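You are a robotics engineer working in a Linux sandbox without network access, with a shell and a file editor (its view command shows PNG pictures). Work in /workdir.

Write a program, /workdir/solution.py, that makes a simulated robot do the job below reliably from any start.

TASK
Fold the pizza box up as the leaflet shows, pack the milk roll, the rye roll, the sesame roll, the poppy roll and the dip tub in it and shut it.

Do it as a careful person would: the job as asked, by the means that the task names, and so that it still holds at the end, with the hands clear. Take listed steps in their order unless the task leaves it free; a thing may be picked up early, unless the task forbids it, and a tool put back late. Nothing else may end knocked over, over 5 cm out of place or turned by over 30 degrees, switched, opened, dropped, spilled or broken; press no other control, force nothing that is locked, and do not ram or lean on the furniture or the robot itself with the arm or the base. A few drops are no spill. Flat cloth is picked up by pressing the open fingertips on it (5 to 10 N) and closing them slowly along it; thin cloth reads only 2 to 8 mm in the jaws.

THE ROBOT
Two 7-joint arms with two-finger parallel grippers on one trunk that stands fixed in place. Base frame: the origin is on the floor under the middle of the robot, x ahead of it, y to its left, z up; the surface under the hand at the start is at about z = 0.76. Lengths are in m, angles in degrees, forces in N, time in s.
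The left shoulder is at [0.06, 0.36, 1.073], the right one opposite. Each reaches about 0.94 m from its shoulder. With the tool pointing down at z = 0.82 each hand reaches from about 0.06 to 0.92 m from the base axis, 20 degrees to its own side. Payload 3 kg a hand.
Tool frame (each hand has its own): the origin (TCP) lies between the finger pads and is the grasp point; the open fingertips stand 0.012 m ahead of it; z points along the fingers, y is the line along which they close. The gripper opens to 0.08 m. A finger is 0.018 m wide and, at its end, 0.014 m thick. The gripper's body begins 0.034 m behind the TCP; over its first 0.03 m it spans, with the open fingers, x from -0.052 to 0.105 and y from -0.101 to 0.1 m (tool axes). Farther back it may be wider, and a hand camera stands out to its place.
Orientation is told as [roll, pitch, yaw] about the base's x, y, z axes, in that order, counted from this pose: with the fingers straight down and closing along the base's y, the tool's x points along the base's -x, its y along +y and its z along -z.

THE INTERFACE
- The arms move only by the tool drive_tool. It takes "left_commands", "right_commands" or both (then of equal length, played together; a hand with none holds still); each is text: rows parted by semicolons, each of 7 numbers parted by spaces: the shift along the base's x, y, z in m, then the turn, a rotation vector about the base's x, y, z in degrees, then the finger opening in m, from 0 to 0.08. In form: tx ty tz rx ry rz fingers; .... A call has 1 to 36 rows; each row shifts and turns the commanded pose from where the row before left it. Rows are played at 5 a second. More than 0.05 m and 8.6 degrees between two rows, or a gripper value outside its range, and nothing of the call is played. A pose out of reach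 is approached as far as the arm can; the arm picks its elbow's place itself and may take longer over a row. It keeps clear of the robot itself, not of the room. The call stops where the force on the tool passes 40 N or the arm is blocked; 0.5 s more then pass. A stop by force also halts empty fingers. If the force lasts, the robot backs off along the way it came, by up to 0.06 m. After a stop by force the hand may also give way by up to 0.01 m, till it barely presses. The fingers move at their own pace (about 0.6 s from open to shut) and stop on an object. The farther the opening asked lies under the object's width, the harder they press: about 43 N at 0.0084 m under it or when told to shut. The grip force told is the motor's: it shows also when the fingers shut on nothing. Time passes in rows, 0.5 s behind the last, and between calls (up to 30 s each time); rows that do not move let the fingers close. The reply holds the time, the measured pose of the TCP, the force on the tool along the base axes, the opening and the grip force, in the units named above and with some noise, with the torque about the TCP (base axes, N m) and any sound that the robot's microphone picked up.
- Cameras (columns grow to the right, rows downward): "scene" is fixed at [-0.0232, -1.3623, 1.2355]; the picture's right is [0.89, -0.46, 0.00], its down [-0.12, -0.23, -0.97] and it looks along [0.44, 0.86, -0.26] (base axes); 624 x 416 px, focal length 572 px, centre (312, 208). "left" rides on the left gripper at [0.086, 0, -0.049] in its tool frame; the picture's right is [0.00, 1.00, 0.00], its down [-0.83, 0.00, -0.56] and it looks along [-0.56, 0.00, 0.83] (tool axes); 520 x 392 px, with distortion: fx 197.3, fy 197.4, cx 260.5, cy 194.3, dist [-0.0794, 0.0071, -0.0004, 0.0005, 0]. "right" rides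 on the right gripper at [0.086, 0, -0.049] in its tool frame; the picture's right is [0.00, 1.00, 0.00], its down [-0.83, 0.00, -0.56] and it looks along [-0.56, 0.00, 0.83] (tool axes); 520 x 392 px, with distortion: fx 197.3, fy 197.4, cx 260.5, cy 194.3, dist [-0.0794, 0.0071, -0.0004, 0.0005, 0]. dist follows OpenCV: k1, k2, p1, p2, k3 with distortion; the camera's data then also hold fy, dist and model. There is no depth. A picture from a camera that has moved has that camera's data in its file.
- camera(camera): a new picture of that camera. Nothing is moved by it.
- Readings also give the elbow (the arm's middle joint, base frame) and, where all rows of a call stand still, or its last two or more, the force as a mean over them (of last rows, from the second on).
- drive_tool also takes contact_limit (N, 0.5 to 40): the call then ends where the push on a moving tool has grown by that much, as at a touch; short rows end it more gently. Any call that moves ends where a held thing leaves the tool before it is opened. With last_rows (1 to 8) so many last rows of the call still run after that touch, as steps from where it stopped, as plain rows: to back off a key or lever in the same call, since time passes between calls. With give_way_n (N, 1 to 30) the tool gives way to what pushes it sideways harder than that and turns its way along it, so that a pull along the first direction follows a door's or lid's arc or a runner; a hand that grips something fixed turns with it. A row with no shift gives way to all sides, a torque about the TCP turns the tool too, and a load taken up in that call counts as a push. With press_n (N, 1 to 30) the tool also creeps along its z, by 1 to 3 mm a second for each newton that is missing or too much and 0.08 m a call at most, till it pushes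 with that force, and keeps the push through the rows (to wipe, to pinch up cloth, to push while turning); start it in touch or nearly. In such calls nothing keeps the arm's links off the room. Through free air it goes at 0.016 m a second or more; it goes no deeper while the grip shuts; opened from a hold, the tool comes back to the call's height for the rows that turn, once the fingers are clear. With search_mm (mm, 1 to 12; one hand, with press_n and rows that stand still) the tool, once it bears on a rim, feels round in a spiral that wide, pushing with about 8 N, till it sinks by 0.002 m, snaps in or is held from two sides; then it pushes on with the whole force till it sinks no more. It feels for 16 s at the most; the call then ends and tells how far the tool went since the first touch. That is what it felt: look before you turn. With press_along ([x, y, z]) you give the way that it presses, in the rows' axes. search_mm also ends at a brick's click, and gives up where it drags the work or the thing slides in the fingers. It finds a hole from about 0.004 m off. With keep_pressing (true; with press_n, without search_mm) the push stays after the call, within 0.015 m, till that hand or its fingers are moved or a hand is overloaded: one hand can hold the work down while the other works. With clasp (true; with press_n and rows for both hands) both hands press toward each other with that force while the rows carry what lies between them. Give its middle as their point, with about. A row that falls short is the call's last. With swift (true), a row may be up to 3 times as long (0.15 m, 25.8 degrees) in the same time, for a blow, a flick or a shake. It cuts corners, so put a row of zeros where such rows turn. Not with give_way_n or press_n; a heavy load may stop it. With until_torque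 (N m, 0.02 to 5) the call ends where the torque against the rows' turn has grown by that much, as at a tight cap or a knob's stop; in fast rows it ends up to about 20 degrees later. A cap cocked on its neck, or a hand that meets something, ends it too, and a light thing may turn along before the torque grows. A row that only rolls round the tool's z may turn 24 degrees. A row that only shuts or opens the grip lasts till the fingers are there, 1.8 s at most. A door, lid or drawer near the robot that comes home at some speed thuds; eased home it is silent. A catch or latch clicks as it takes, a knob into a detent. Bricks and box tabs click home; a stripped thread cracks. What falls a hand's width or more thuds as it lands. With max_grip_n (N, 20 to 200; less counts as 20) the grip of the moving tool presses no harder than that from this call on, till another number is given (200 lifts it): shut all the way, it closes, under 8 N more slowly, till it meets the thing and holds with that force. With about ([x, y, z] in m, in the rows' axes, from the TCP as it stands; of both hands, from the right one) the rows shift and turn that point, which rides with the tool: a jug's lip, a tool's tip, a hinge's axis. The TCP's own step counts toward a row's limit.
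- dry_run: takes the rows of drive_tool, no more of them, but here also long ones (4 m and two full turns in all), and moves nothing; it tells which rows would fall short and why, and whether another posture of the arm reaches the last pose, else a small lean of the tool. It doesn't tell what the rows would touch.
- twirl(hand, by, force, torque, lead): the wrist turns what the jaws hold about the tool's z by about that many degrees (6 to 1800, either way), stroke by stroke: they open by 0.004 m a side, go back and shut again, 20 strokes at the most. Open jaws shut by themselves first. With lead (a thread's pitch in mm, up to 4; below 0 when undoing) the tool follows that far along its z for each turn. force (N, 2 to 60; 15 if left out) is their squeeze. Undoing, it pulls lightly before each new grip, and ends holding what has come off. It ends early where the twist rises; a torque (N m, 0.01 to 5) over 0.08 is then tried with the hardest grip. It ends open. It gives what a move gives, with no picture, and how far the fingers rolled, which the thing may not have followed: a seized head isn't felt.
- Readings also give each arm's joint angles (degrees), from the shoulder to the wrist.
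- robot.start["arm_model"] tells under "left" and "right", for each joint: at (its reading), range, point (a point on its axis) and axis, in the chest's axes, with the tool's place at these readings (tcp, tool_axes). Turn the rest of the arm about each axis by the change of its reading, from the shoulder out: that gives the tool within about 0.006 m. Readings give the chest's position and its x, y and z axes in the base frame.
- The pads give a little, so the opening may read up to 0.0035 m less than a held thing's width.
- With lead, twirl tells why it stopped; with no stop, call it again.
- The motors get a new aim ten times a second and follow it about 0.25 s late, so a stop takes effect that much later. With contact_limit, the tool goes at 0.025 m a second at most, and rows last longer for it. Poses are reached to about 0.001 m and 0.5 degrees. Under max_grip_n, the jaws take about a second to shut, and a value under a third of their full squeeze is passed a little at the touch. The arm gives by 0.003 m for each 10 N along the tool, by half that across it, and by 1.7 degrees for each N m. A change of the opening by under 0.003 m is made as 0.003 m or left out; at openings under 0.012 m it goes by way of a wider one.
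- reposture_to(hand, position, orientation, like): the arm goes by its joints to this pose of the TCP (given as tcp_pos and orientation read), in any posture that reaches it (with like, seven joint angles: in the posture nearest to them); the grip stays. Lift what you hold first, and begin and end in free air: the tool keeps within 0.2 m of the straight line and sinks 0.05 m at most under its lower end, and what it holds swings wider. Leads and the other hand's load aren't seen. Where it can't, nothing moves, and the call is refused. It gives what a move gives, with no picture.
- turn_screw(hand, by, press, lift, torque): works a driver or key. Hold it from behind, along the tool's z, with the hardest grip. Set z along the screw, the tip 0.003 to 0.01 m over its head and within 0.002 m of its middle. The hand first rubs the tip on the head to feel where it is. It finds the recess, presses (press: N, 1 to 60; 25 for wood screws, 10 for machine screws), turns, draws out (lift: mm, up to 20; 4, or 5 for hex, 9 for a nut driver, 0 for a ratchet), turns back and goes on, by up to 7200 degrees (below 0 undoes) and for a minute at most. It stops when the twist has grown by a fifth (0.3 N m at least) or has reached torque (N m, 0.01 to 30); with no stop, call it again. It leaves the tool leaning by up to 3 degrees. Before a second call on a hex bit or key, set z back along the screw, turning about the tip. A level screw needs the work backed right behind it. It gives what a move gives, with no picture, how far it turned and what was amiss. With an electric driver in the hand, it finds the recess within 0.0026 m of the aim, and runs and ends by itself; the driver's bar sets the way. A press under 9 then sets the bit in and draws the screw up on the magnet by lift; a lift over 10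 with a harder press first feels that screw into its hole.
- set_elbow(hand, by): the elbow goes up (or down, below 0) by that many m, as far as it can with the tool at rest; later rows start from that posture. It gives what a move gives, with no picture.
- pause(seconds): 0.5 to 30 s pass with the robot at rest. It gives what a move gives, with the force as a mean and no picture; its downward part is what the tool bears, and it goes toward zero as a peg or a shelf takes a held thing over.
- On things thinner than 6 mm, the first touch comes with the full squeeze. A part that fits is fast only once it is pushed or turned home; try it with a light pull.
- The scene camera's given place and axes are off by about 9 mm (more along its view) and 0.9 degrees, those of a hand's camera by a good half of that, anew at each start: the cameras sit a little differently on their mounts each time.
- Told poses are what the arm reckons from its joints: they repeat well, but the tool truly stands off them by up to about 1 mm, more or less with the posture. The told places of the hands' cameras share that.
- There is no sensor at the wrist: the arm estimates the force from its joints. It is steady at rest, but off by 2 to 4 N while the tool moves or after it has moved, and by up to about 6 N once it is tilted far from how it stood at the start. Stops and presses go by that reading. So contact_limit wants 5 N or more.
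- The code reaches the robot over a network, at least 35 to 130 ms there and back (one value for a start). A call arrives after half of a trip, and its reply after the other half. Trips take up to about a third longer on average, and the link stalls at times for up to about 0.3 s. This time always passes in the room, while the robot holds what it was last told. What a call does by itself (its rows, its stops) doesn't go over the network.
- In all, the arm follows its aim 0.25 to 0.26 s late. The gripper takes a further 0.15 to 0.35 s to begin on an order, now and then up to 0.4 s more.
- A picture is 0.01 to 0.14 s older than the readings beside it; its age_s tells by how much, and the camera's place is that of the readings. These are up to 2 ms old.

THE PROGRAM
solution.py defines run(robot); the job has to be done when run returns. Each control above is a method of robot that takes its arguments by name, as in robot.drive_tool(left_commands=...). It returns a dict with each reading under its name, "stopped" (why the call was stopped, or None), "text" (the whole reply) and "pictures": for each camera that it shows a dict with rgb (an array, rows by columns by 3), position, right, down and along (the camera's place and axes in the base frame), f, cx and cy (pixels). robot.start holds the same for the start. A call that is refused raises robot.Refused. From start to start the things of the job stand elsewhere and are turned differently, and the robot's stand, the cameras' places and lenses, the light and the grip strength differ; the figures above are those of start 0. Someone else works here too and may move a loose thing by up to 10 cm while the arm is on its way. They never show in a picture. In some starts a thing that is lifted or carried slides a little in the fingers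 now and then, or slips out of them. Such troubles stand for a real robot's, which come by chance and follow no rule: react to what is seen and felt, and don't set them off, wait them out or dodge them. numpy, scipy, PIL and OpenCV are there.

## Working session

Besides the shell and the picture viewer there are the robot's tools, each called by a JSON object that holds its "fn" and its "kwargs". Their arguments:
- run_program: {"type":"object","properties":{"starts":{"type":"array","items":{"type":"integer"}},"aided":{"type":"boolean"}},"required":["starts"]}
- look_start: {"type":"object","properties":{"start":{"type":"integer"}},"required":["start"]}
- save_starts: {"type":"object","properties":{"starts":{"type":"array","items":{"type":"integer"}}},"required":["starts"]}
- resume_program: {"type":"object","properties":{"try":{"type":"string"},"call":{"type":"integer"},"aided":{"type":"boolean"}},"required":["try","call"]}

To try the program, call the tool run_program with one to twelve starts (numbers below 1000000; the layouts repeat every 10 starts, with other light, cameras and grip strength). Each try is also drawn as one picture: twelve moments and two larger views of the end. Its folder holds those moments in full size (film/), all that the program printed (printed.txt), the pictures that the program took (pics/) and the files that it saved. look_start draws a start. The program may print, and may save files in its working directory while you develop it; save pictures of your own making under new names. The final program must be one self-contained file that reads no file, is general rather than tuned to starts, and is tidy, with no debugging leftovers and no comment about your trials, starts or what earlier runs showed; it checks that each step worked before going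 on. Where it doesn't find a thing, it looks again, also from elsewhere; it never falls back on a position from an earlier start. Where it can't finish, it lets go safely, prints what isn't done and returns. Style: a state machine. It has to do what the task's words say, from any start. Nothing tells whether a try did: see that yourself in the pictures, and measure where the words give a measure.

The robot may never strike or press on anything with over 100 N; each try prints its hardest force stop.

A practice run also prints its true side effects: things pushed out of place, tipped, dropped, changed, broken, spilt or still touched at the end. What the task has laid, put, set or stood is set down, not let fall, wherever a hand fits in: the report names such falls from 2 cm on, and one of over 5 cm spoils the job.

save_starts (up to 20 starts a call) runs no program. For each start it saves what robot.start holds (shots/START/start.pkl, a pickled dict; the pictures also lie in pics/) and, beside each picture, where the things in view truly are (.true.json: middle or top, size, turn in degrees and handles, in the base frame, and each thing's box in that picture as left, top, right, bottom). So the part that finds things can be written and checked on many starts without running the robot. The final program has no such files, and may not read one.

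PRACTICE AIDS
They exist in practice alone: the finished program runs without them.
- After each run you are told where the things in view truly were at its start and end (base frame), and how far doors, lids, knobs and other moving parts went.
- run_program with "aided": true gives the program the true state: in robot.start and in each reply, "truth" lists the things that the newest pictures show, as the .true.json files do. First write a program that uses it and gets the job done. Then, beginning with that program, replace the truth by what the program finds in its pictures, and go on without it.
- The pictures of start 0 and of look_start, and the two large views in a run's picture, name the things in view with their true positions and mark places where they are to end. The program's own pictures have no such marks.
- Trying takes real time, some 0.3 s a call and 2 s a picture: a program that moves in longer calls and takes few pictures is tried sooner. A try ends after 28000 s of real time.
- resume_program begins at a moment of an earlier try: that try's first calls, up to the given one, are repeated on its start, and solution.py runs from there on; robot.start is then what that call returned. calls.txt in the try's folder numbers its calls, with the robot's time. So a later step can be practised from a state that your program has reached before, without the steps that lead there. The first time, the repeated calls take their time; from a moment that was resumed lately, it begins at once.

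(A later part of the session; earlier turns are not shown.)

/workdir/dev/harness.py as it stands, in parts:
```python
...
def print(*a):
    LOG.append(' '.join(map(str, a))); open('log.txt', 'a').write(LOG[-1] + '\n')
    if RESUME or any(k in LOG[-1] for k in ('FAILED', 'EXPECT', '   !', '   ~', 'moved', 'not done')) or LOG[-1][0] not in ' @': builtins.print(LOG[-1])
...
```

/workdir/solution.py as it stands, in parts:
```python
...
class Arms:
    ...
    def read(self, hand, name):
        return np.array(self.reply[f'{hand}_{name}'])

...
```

```bash
cd /workdir && ls runs/160_start9433; cat runs/160_start9433/printed.txt; ls runs/160_start9433/pics | grep png | tail -45 | tr '\n' ' '; echo; ls runs/160_start9100/pics | grep png | tail -40 | tr '\n' ' '; echo; sed -n '380,500p' runs/160_start9433/calls.txt | tr '\n' ';' | cut -c1-6000
```

```text
calls.txt
film
film.png
pics
printed.txt
solution.py
213_right.png 227_left.png 258_left.png 259_right.png 267_left.png 325_left.png 326_right.png 338_left.png 339_right.png 342_left.png 345_left.png 371_left.png 382_left.png 385_left.png 388_left.png 398_left.png 409_left.png 412_left.png 415_left.png 440_left.png 451_left.png 454_left.png 457_left.png 474_left.png 483_left.png 488_left.png 491_left.png 493_left.png 495_left.png 498_left.png 500_left.png 502_left.png 504_left.png 517_right.png 519_left.png 529_left.png 532_left.png 535_left.png 545_left.png 556_left.png 560_left.png 561_right.png 577_left.png 585_left.png 586_right.png 
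174_left.png 175_right.png 193_left.png 203_left.png 204_right.png 218_left.png 260_left.png 261_right.png 270_left.png 329_left.png 330_right.png 341_left.png 342_right.png 346_left.png 349_left.png 381_left.png 391_left.png 394_left.png 397_left.png 415_left.png 425_left.png 428_left.png 431_left.png 435_left.png 438_left.png 471_left.png 481_left.png 484_left.png 487_left.png 512_left.png 522_left.png 525_left.png 528_left.png 539_left.png 549_left.png 553_left.png 554_right.png 570_left.png 578_left.png 579_right.png 
380 733.5 s drive_tool;381 734.9 s drive_tool;382 735.6 s drive_tool;383 736.7 s pause;384 737.7 s pause;385 738.8 s pause;386 739.8 s pause;387 740.9 s pause;388 742.2 s drive_tool;389 743.2 s drive_tool;390 743.2 s camera;391 746.2 s drive_tool;392 747.3 s pause;393 748.3 s pause;394 749.4 s pause;395 750.4 s pause;396 751.5 s pause;397 753.2 s drive_tool;398 755.6 s drive_tool;399 758.8 s drive_tool;400 758.8 s camera;401 759.7 s drive_tool;402 762.9 s drive_tool;403 762.9 s camera;404 764.0 s drive_tool;405 764.9 s drive_tool;406 765.0 s camera;407 766.4 s drive_tool;408 768.2 s drive_tool;409 769.2 s pause;410 770.3 s pause;411 771.3 s pause;412 772.4 s pause;413 773.4 s pause;414 775.2 s drive_tool;415 777.3 s drive_tool;416 778.4 s pause;417 779.4 s pause;418 780.5 s pause;419 781.5 s pause;420 782.6 s pause;421 783.9 s drive_tool;422 784.9 s drive_tool;423 784.9 s camera;424 787.5 s drive_tool;425 788.6 s pause;426 789.6 s pause;427 790.7 s pause;428 791.7 s pause;429 792.8 s pause;430 795.3 s drive_tool;431 795.4 s camera;432 797.9 s drive_tool;433 799.6 s drive_tool;434 802.0 s drive_tool;435 804.6 s drive_tool;436 804.6 s camera;437 805.5 s drive_tool;438 806.6 s drive_tool;439 806.6 s camera;440 809.9 s drive_tool;441 810.0 s camera;442 811.5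 s drive_tool;443 811.6 s camera;444 814.7 s drive_tool;445 815.7 s drive_tool;446 815.7 s camera;447 816.8 s drive_tool;448 816.8 s camera;449 817.9 s drive_tool;450 818.0 s camera;451 821.2 s drive_tool;452 821.3 s camera;453 826.4 s drive_tool;454 827.6 s drive_tool;455 828.4 s drive_tool;456 829.4 s pause;457 830.5 s pause;458 831.5 s pause;459 832.6 s pause;460 833.6 s pause;461 835.2 s drive_tool;462 836.1 s drive_tool;463 836.9 s reposture_to;464 837.0 s camera;465 839.2 s drive_tool;466 839.2 s camera;467 841.8 s drive_tool;468 842.9 s pause;469 843.9 s pause;470 845.0 s pause;471 846.0 s pause;472 847.1 s pause;473 848.9 s drive_tool;474 851.2 s drive_tool;475 853.8 s drive_tool;476 853.8 s camera;477 854.7 s drive_tool;478 857.9 s drive_tool;479 857.9 s camera;480 859.1 s drive_tool;481 860.0 s drive_tool;482 860.1 s camera;483 861.7 s drive_tool;484 863.5 s drive_tool;485 864.5 s pause;486 865.6 s pause;487 866.6 s pause;488 867.7 s pause;489 868.7 s pause;490 870.3 s drive_tool;491 871.2 s drive_tool;492 871.3 s camera;493 874.1 s drive_tool;494 875.2 s pause;495 876.2 s pause;496 877.3 s pause;497 878.3 s pause;498 879.4 s pause;499 881.1 s drive_tool;500 883.5 s drive_tool;
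```

```bash
cd /workdir; wc -l solution.py; ls fin
```

```text
1847 solution.py
a_geom.py
b_box.py
c_see.py
d_arms.py
e_job.py
f_lid.py
g_pack.py
g_tub.py
h_shut.py
```

```bash
cd /workdir && cat > tmp/sheet2.py <<'E'
import sys, glob
from PIL import Image, ImageDraw
run, lo, hi = sys.argv[1], int(sys.argv[2]), int(sys.argv[3])
pics = sorted(glob.glob(f'/workdir/runs/{run}/pics/*.png'), key=lambda p: int(p.split('/')[-1].split('_')[0]))
pics = [p for p in pics if lo <= int(p.split('/')[-1].split('_')[0]) <= hi]
W,H=390,294; C=4
s=Image.new('RGB',(W*C,H*((len(pics)+C-1)//C)))
for i,p in enumerate(pics):
    im=Image.open(p).resize((W,H)); ImageDraw.Draw(im).text((3,3),p.split('/')[-1],fill='yellow')
    s.paste(im,(i%C*W,i//C*H))
s.save(sys.argv[4])
E
python tmp/sheet2.py 160_start9433 474 556 tmp/s1.png; python tmp/sheet2.py 160_start9100 415 490 tmp/s2.png; cat fin/g_pack.py
```

```text
    # ------------------------------------------------------------ packing

    def jaws(self):
        return JAWS_IN_BOX if self.goods[self.good].floor == CARD else JAWS

    def gap(self, points):
        """How far these points stay from the other goods."""
        others = [good.origin for name, good in self.goods.items() if name != self.good]
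        return min((np.linalg.norm(points - other, axis=-1).min() - GOOD_RADIUS for other in others), default=np.inf)

    def wall_room(self, hand, width):
        """How far the fingers, this far open and down at a place, stay from the box's walls."""
        x, y, _ = self.box.local(hand.fingers(width, 0, 0.0264)).T
        beyond = np.max([abs(x) - 0.09, y - 0.086, -y - 0.0915], 0)
        return -beyond.max() if hand.floor == CARD else beyond.min() - 0.012

    def room(self, hand, width):
        return min(self.wall_room(hand, width), self.gap(hand.fingers(width, 0, 0.009, 0.018)))

    def spot(self):
        """The good's place in the box: the first free one of the pinwheel, or else the nearest to it that has room."""
        grid = product(np.linspace(-0.055, 0.055, 23), np.linspace(-0.061, 0.054, 24), range(-60, 91, 30))
        spares = sorted(grid, key=lambda spot: np.linalg.norm((vec(*spot) - SPOTS) * (1, 1, 1e-4), axis=1).min())
        for x, y, yaw in (*SPOTS, *spares):
            place = Good(*self.box.world((x, y, 0))[:2], self.box.angle + yaw, CARD)
            if self.gap(place.origin) > GOOD_RADIUS and self.room(place, GRIPS[0]) > 0:
                return place
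        raise Failed(f'the box has no room for the {self.good}')

    def sight(self, pose, reach=0.13):
        """Looks from a pose, notes the goods within a reach of it, and tells whether the next good is among them."""
        view = self.view_from(LEFT, pose)
        low, high = (np.clip(pose.p[:2] + way * reach, (self.edge, -1), (self.edge + GOODS_DEPTH, 1)) for way in (-1, 1))
        found = Sorter(view).goods(low, high, self.box if self.folded else None, self.goods)
        self.goods.update({name: self.off_the_wall(good) for name, good in found.items() if name not in self.packed})
        return self.good in found

    def off_the_wall(self, good):
        """A good that seems to reach into the front wall leans on it, and is square to it."""
        x, y, _ = self.box.local(good.origin)
        if not (self.folded and abs(x) < HALF_X and LEANING[0] < y < LEANING[1]):
            return good
        y, floor = (LEANING[0], CARD) if good.floor == CARD else (LEANING[1], BOARD)
        return Good(*self.box.world((x, y, 0))[:2], self.box.angle, floor)

    def box_post(self):
        return self.box.pose((0, -0.025, 0.125), -90, width=self.arms.aim[LEFT].width)

    def search_posts(self):
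        places = [(self.edge + x, self.goods_y + y) for x, y in ((0.14, 0.05), (0.25, 0.0), (0.2, 0.2), (0.1, -0.05), (0.27, -0.15))]
        return [BASE.pose((x, y, 0.2), 0, width=JAWS) for x, y in places + [(self.box.x + 0.06, self.box.y)]]

    def find_good(self):
        """Chooses the next good. If its place is not known, looks for it in the box and over the table."""
        self.good = next((name for name in GOODS if name not in self.packed), None)
        if self.good is None:
            return self.raise_lid
        self.arms.go(LEFT, self.arms.above(LEFT, 0.12))
        if self.good == TUB and TUB not in self.goods:
            return self.find_tub
        if self.good in self.goods or self.sight(self.box_post()) or any(self.sight(post, 0.22) for post in self.search_posts()):
            return self.grasp
        raise Failed(f'the {self.good} is not seen')

    def tick_off(self):
        self.packed.append(self.good)
        return self.find_good

    def best_grasp(self):
        """The hand's place on the good: across two flat sides with most room, or along the box's wall if that is in the way."""
        good = self.goods[self.good]
        yaws = np.arange(-180, 46, 15) if self.good == TUB else good.angle % 90 + np.arange(-270, 1, 90)

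        def merit(hand):
            body = hand.world([(0.055, 0, 0), (-0.11, 0, 0)] + [(x, y, 0) for x in (-0.025, 0.025) for y in (-0.1, 0.1)])
            room = min(0.012, self.room(hand, self.jaws()), self.edge + GOODS_DEPTH - body[:, 0].max())
            return room - 2e-5 * abs(hand.angle + 45)

        across_sides, along_walls = (max((Good(good.x, good.y, yaw, good.floor) for yaw in choice if -200 < yaw < 70), key=merit)
                                     for choice in (yaws, self.box.angle + vec(-90, 0)))
        return along_walls if good.floor != CARD and self.wall_room(across_sides, JAWS) < 0 else across_sides

    def grasp(self):
        """Comes down over the good in stages, looking again at each, and takes it.

        A good in the box stays if it lies where it was set down, or where the fingers have no room to take it again."""
        arms, yaw = self.arms, 0.0

        def over(height):
            return BASE.pose((*self.goods[self.good].origin[:2], height), yaw, width=self.jaws())

        posts = [self.box_post()] if self.goods[self.good].floor == CARD else [over(0.12), over(0.2)]
        overview = next(filter(self.sight, posts), None)
        if not overview:
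            del self.goods[self.good]
            return self.find_good
        before, yaw = self.goods[self.good], self.best_grasp().angle
        if before.floor == CARD:
            off = np.linalg.norm(before.origin - self.set_at)
            if self.good == TUB and off > 0.005:
                return self.find_tub
            if off < 0.009 or self.room(self.best_grasp(), self.jaws()) < 0:
                return self.tick_off()
        elif self.wall_room(self.best_grasp(), JAWS) < 0:
            raise Failed(f'the fingers have no room at the {self.good}')
        arms.go(LEFT, over(0.075))
        seen = before.floor == CARD or any(map(self.sight, (over(0.05), over(0.09), over(0.12), overview)))
        if not seen or np.linalg.norm(self.goods[self.good].origin - before.origin) > 0.006:
            arms.go(LEFT, arms.above(LEFT, 0.075))
            return self.grasp
        arms.go(LEFT, over(arms.aim[LEFT].p[2] - TABLE_Z - TIP), over(self.goods[self.good].floor + GRIP_HEIGHT), step=0.012)
        self.take(FELT)
        return self.stow

    def take(self, force):
        """Shuts the fingers a little farther each time, till they feel the good with this force."""
        for width in GRIPS:
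            self.arms.wait(LEFT, width)
            self.in_hand = self.arms.squeeze(LEFT) > force
            if self.in_hand:
                return
            self.arms.wait(LEFT, self.jaws())
        raise Failed(f'the fingers do not feel the {self.good}')

    def is_lost(self, seen_lying):
        """The good counts as lost only if it is seen lying somewhere and is no longer felt."""
        self.in_hand = not (seen_lying and self.arms.squeeze(LEFT) < FELT)
        return not self.in_hand

    def set_down(self, place):
        """Carries the good just over the walls and sets it down. If it has slipped into the box, the fingers stay up."""
        arms, width, slips = self.arms, self.arms.aim[LEFT].width, self.arms.slips
        yaw, low = wrap(2 * place.angle, -120) / 2, place.floor + GRIP_HEIGHT + 0.002

        def at(height, opening=width):
            return BASE.pose((place.x, place.y, height), yaw, width=opening)

        arms.go(LEFT, arms.above(LEFT, 0.08), at(0.08), step=0.025)
        if arms.slips > slips or arms.squeeze(LEFT) < FELT / 2:
            self.goods[self.good] = place
            if self.is_lost(self.sight(self.box_post())):
                return
            arms.go(LEFT, at(0.08), step=0.025)
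        arms.go(LEFT, at(low), step=0.012)
        self.goods[self.good], self.set_at, self.in_hand = place, place.origin, False
        arms.go(LEFT, *[at(low, JAWS_IN_BOX)] * 3, at(0.075, JAWS_IN_BOX), step=0.015)

    def stow(self):
        """Lifts the good and, unless it has stayed behind, sets it down at its spot. The next look tells whether it lies there."""
        good = self.goods[self.good]
        self.arms.go(LEFT, self.arms.above(LEFT, 0.08), step=0.015)
        if good.floor != CARD and self.box.local(good.origin)[1] < BESIDE_BOX:
            self.look(RIGHT)
        if not self.is_lost(self.sight(self.arms.aim[LEFT], 0.012)):
            self.set_down(self.spot())
        return self.grasp
```

View /workdir/tmp/s1.png

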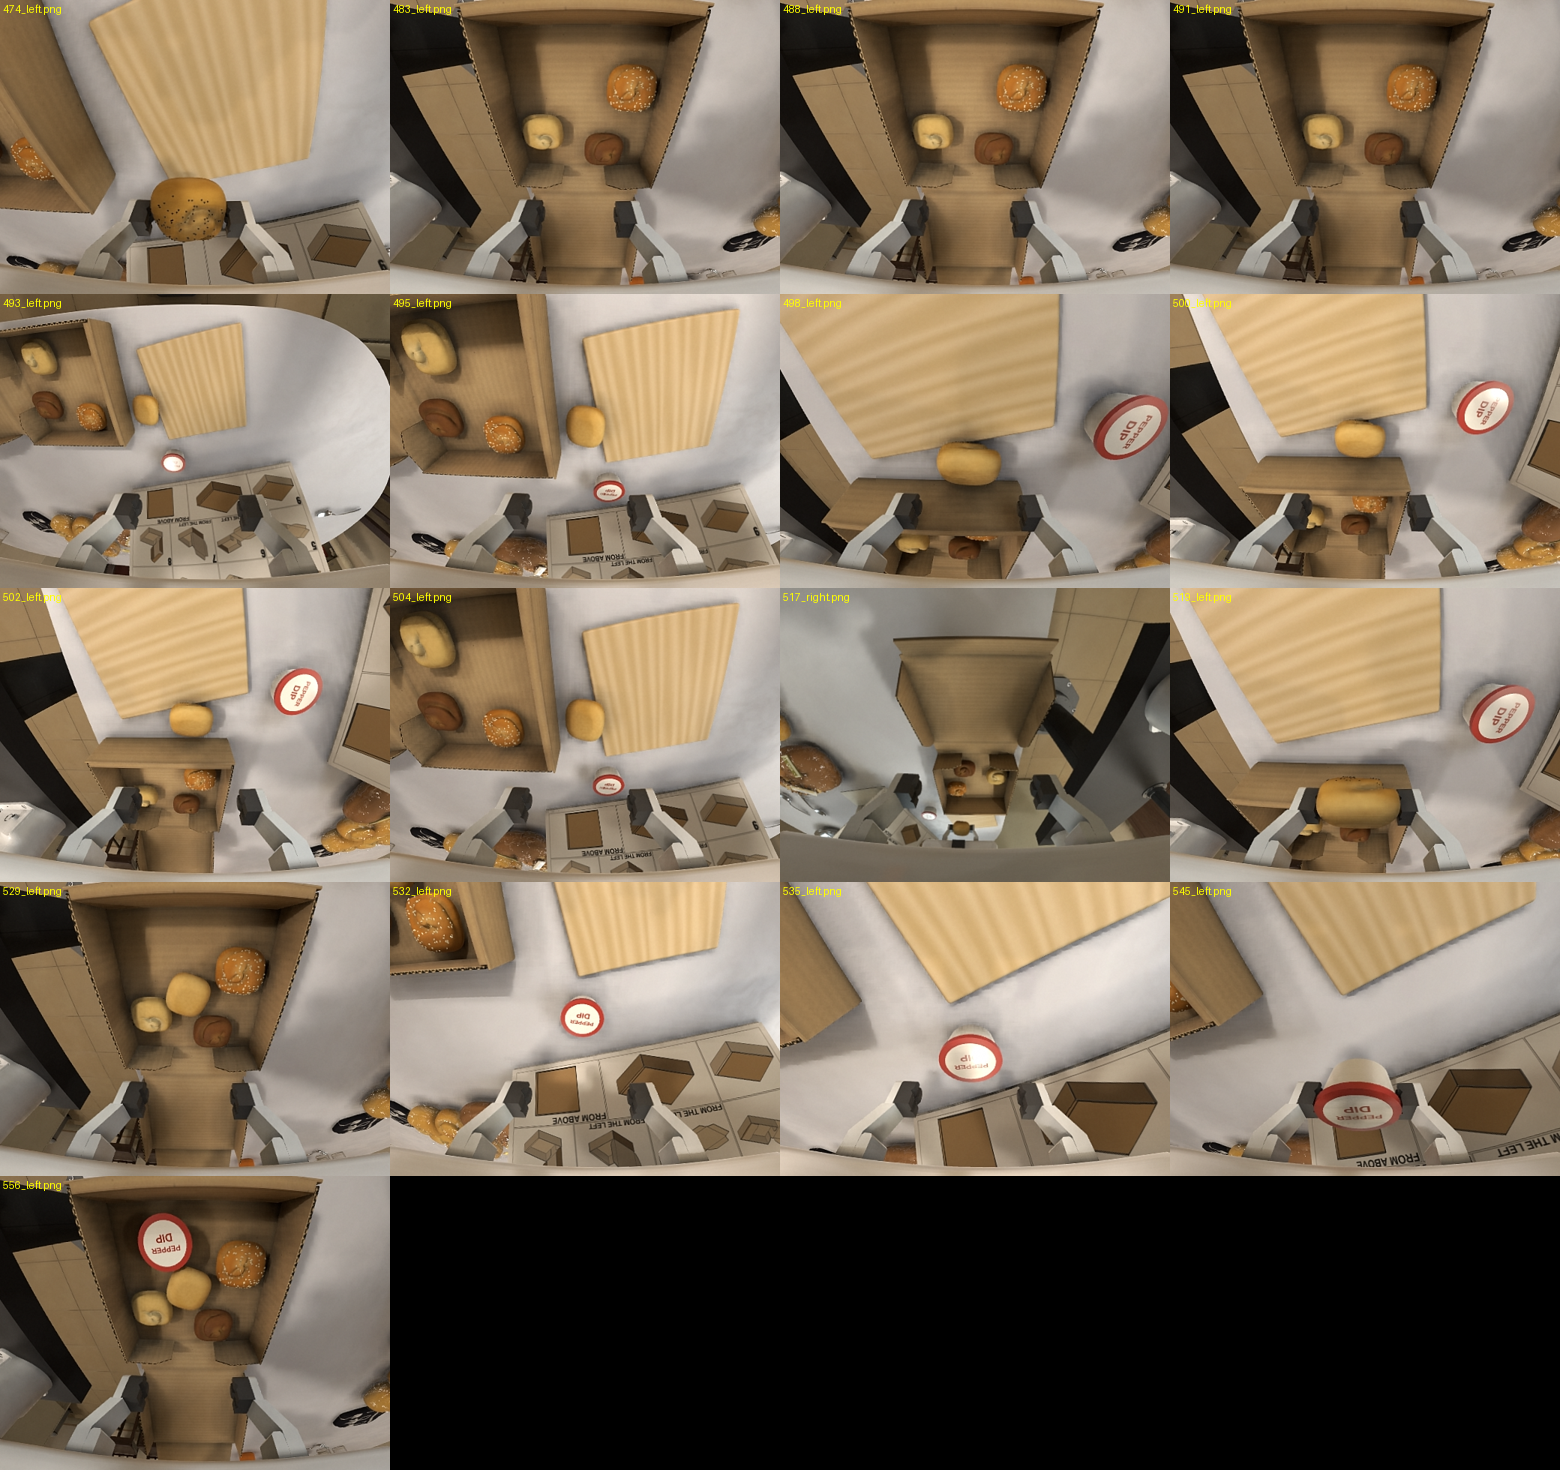

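View /workdir/tmp/s2.png

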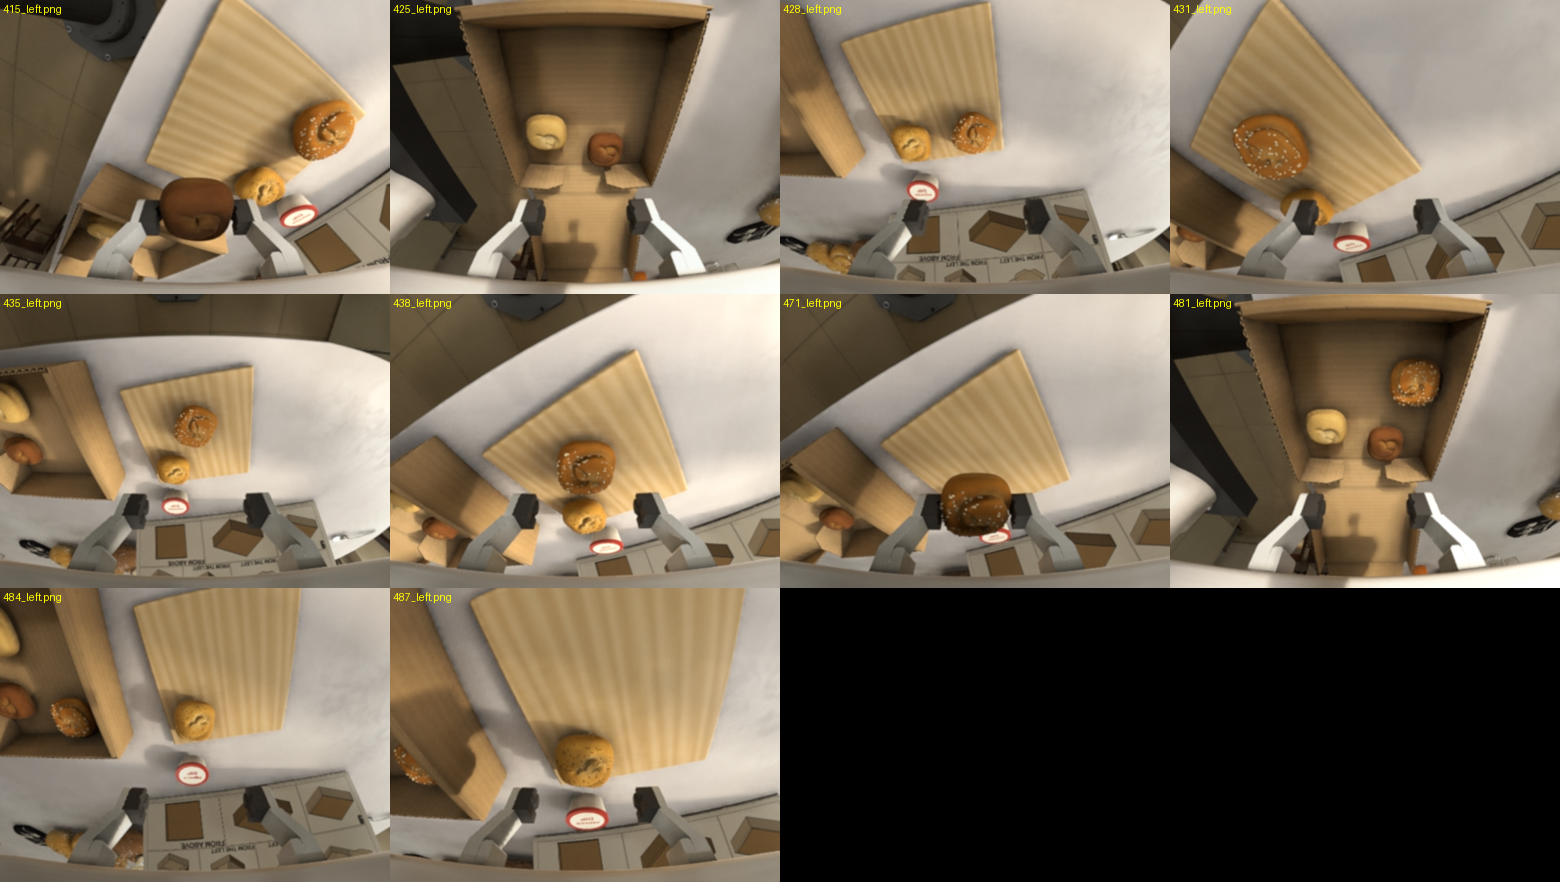

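```bash
cd /workdir && python -c "import ast;ast.parse(open('solution.py').read());print('parses')"; grep -nE "^(import|from) " solution.py; echo '--- file/truth/debug use:'; grep -nEi "open\(|truth|pickle|imwrite|\.save\(|np\.load|TODO|debug|trial|sleep" solution.py; echo '--- prints:'; grep -n "print(" solution.py; echo '--- same file as in the last 20 tries:'; md5sum solution.py runs/159_*/solution.py runs/160_*/solution.py | cut -c1-32 | sort | uniq -c; tail -50 solution.py
```

```text
parses
2:import re
3:from collections import Counter
4:from contextlib import suppress
5:from itertools import product
7:import cv2
8:import numpy as np
9:from scipy.optimize import least_squares, linear_sum_assignment
10:from scipy.spatial.transform import Rotation
--- file/truth/debug use:
386:        place, bends, trial = unpack(z)
388:        errors = [((view.project(place.world(points[numbers] + lips), trial.get(view.hand)) - pixels) * normals).sum(1)[found]
--- prints:
915:                print(f'{name}: {trouble}')
930:            print(f'letting go: {trouble}')
933:        print('Not done:', ', '.join(undone + ['shutting the box']))
--- same file as in the last 20 tries:
     21 26ae14edc6f449f5d4b17c43bd8baa68
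        behind = path[0].moved(box.way(0, -0.06, -0.01))
        arms.repose(RIGHT, box.pose((0, box.local(behind.p)[1], 0.22), 90))
        arms.move([{LEFT: self.at_front(0.13, 0.14, 0.07), RIGHT: behind.moved(box.way(0, -0.01, 0.06))},
                   {LEFT: self.at_front(0.11, 0.048, 0.07), RIGHT: behind}])
        arms.move([{LEFT: self.at_front(0.098, 0.048, 0.07), RIGHT: behind.toward(path[0], 0.8)}], step=0.01)
        arms.go(RIGHT, *path, self.astride(end, 0.006))
        arms.go(LEFT, self.at_front(0.15, 0.06, 0.07))
        self.bends.update({'back wall': 90, 'lid': end})
        return self.tuck_flap

    def tuck_flap(self):
        """The left fingers' side pushes the flap's edge in; the right hand lowers the lid till the edge slips behind the wall."""
        arms = self.arms
        _, y, z = fold({**self.bends, 'lid': AJAR})['flap'].at(0.0455)
        arms.go(LEFT, self.at_front(0.16, 0.14, lean=0))
        arms.go(RIGHT, self.astride(AJAR), step=0.002)
        arms.go(LEFT, self.at_front(y + 0.02, z - 0.01, lean=0))
        arms.go(LEFT, self.at_front(y + 0.0065, z - 0.014, lean=0), self.at_front(0.0835, 0.0595, lean=0), step=0.005)
        arms.go(RIGHT, self.astride(88), step=0.001)
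        # A short slide along the edge frees it, should it stick to the fingers.
        arms.go(LEFT, arms.aim[LEFT].moved(self.box.way(0.008, 0, 0)), step=0.002)
        arms.go(LEFT, self.at_front(0.096, 0.062, lean=0), self.at_front(0.096, 0.1, lean=0), step=0.01)
        self.bends.update({'lid': 86, 'flap': 40})
        view = self.view_from(LEFT, self.box.pose((0, 0.03, 0.14), -90))
        before_wall = self.box.world([(x, 0.116, 0.06) for x in np.linspace(-0.05, 0.05, 11)])
        flap_is_outside = np.median(tints(view.sample(view.rgb, view.project(before_wall)[None]))[..., 0]) > 0.3
        return self.tuck_flap if flap_is_outside else self.press_lid

    def press_lid(self):
        """Presses the lid down flush, takes both hands away and looks whether it stays shut."""
        arms = self.arms

        def on_top(height):
            return self.box.pose((0, 0.06, height), -90, lean_y=10)

        arms.go(LEFT, on_top(0.115))
        arms.go(LEFT, on_top(0.056), on_top(0.056), step=0.005)
        arms.go(LEFT, on_top(0.1), step=0.01)
        arms.go(RIGHT, arms.aim[RIGHT].moved(self.box.way(0, -0.03, 0.04)))
        self.bends.update({'back wall': 88, 'lid': 92, 'flap': 88})
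        self.look(*HANDS)
        if self.bend('back wall') + self.bend('lid') < 174:
            self.bends['flap'] = 35
            raise Failed('the lid stands open')
        return None


def run(robot):
    job = Job(robot)
    job.work(job.survey)
```

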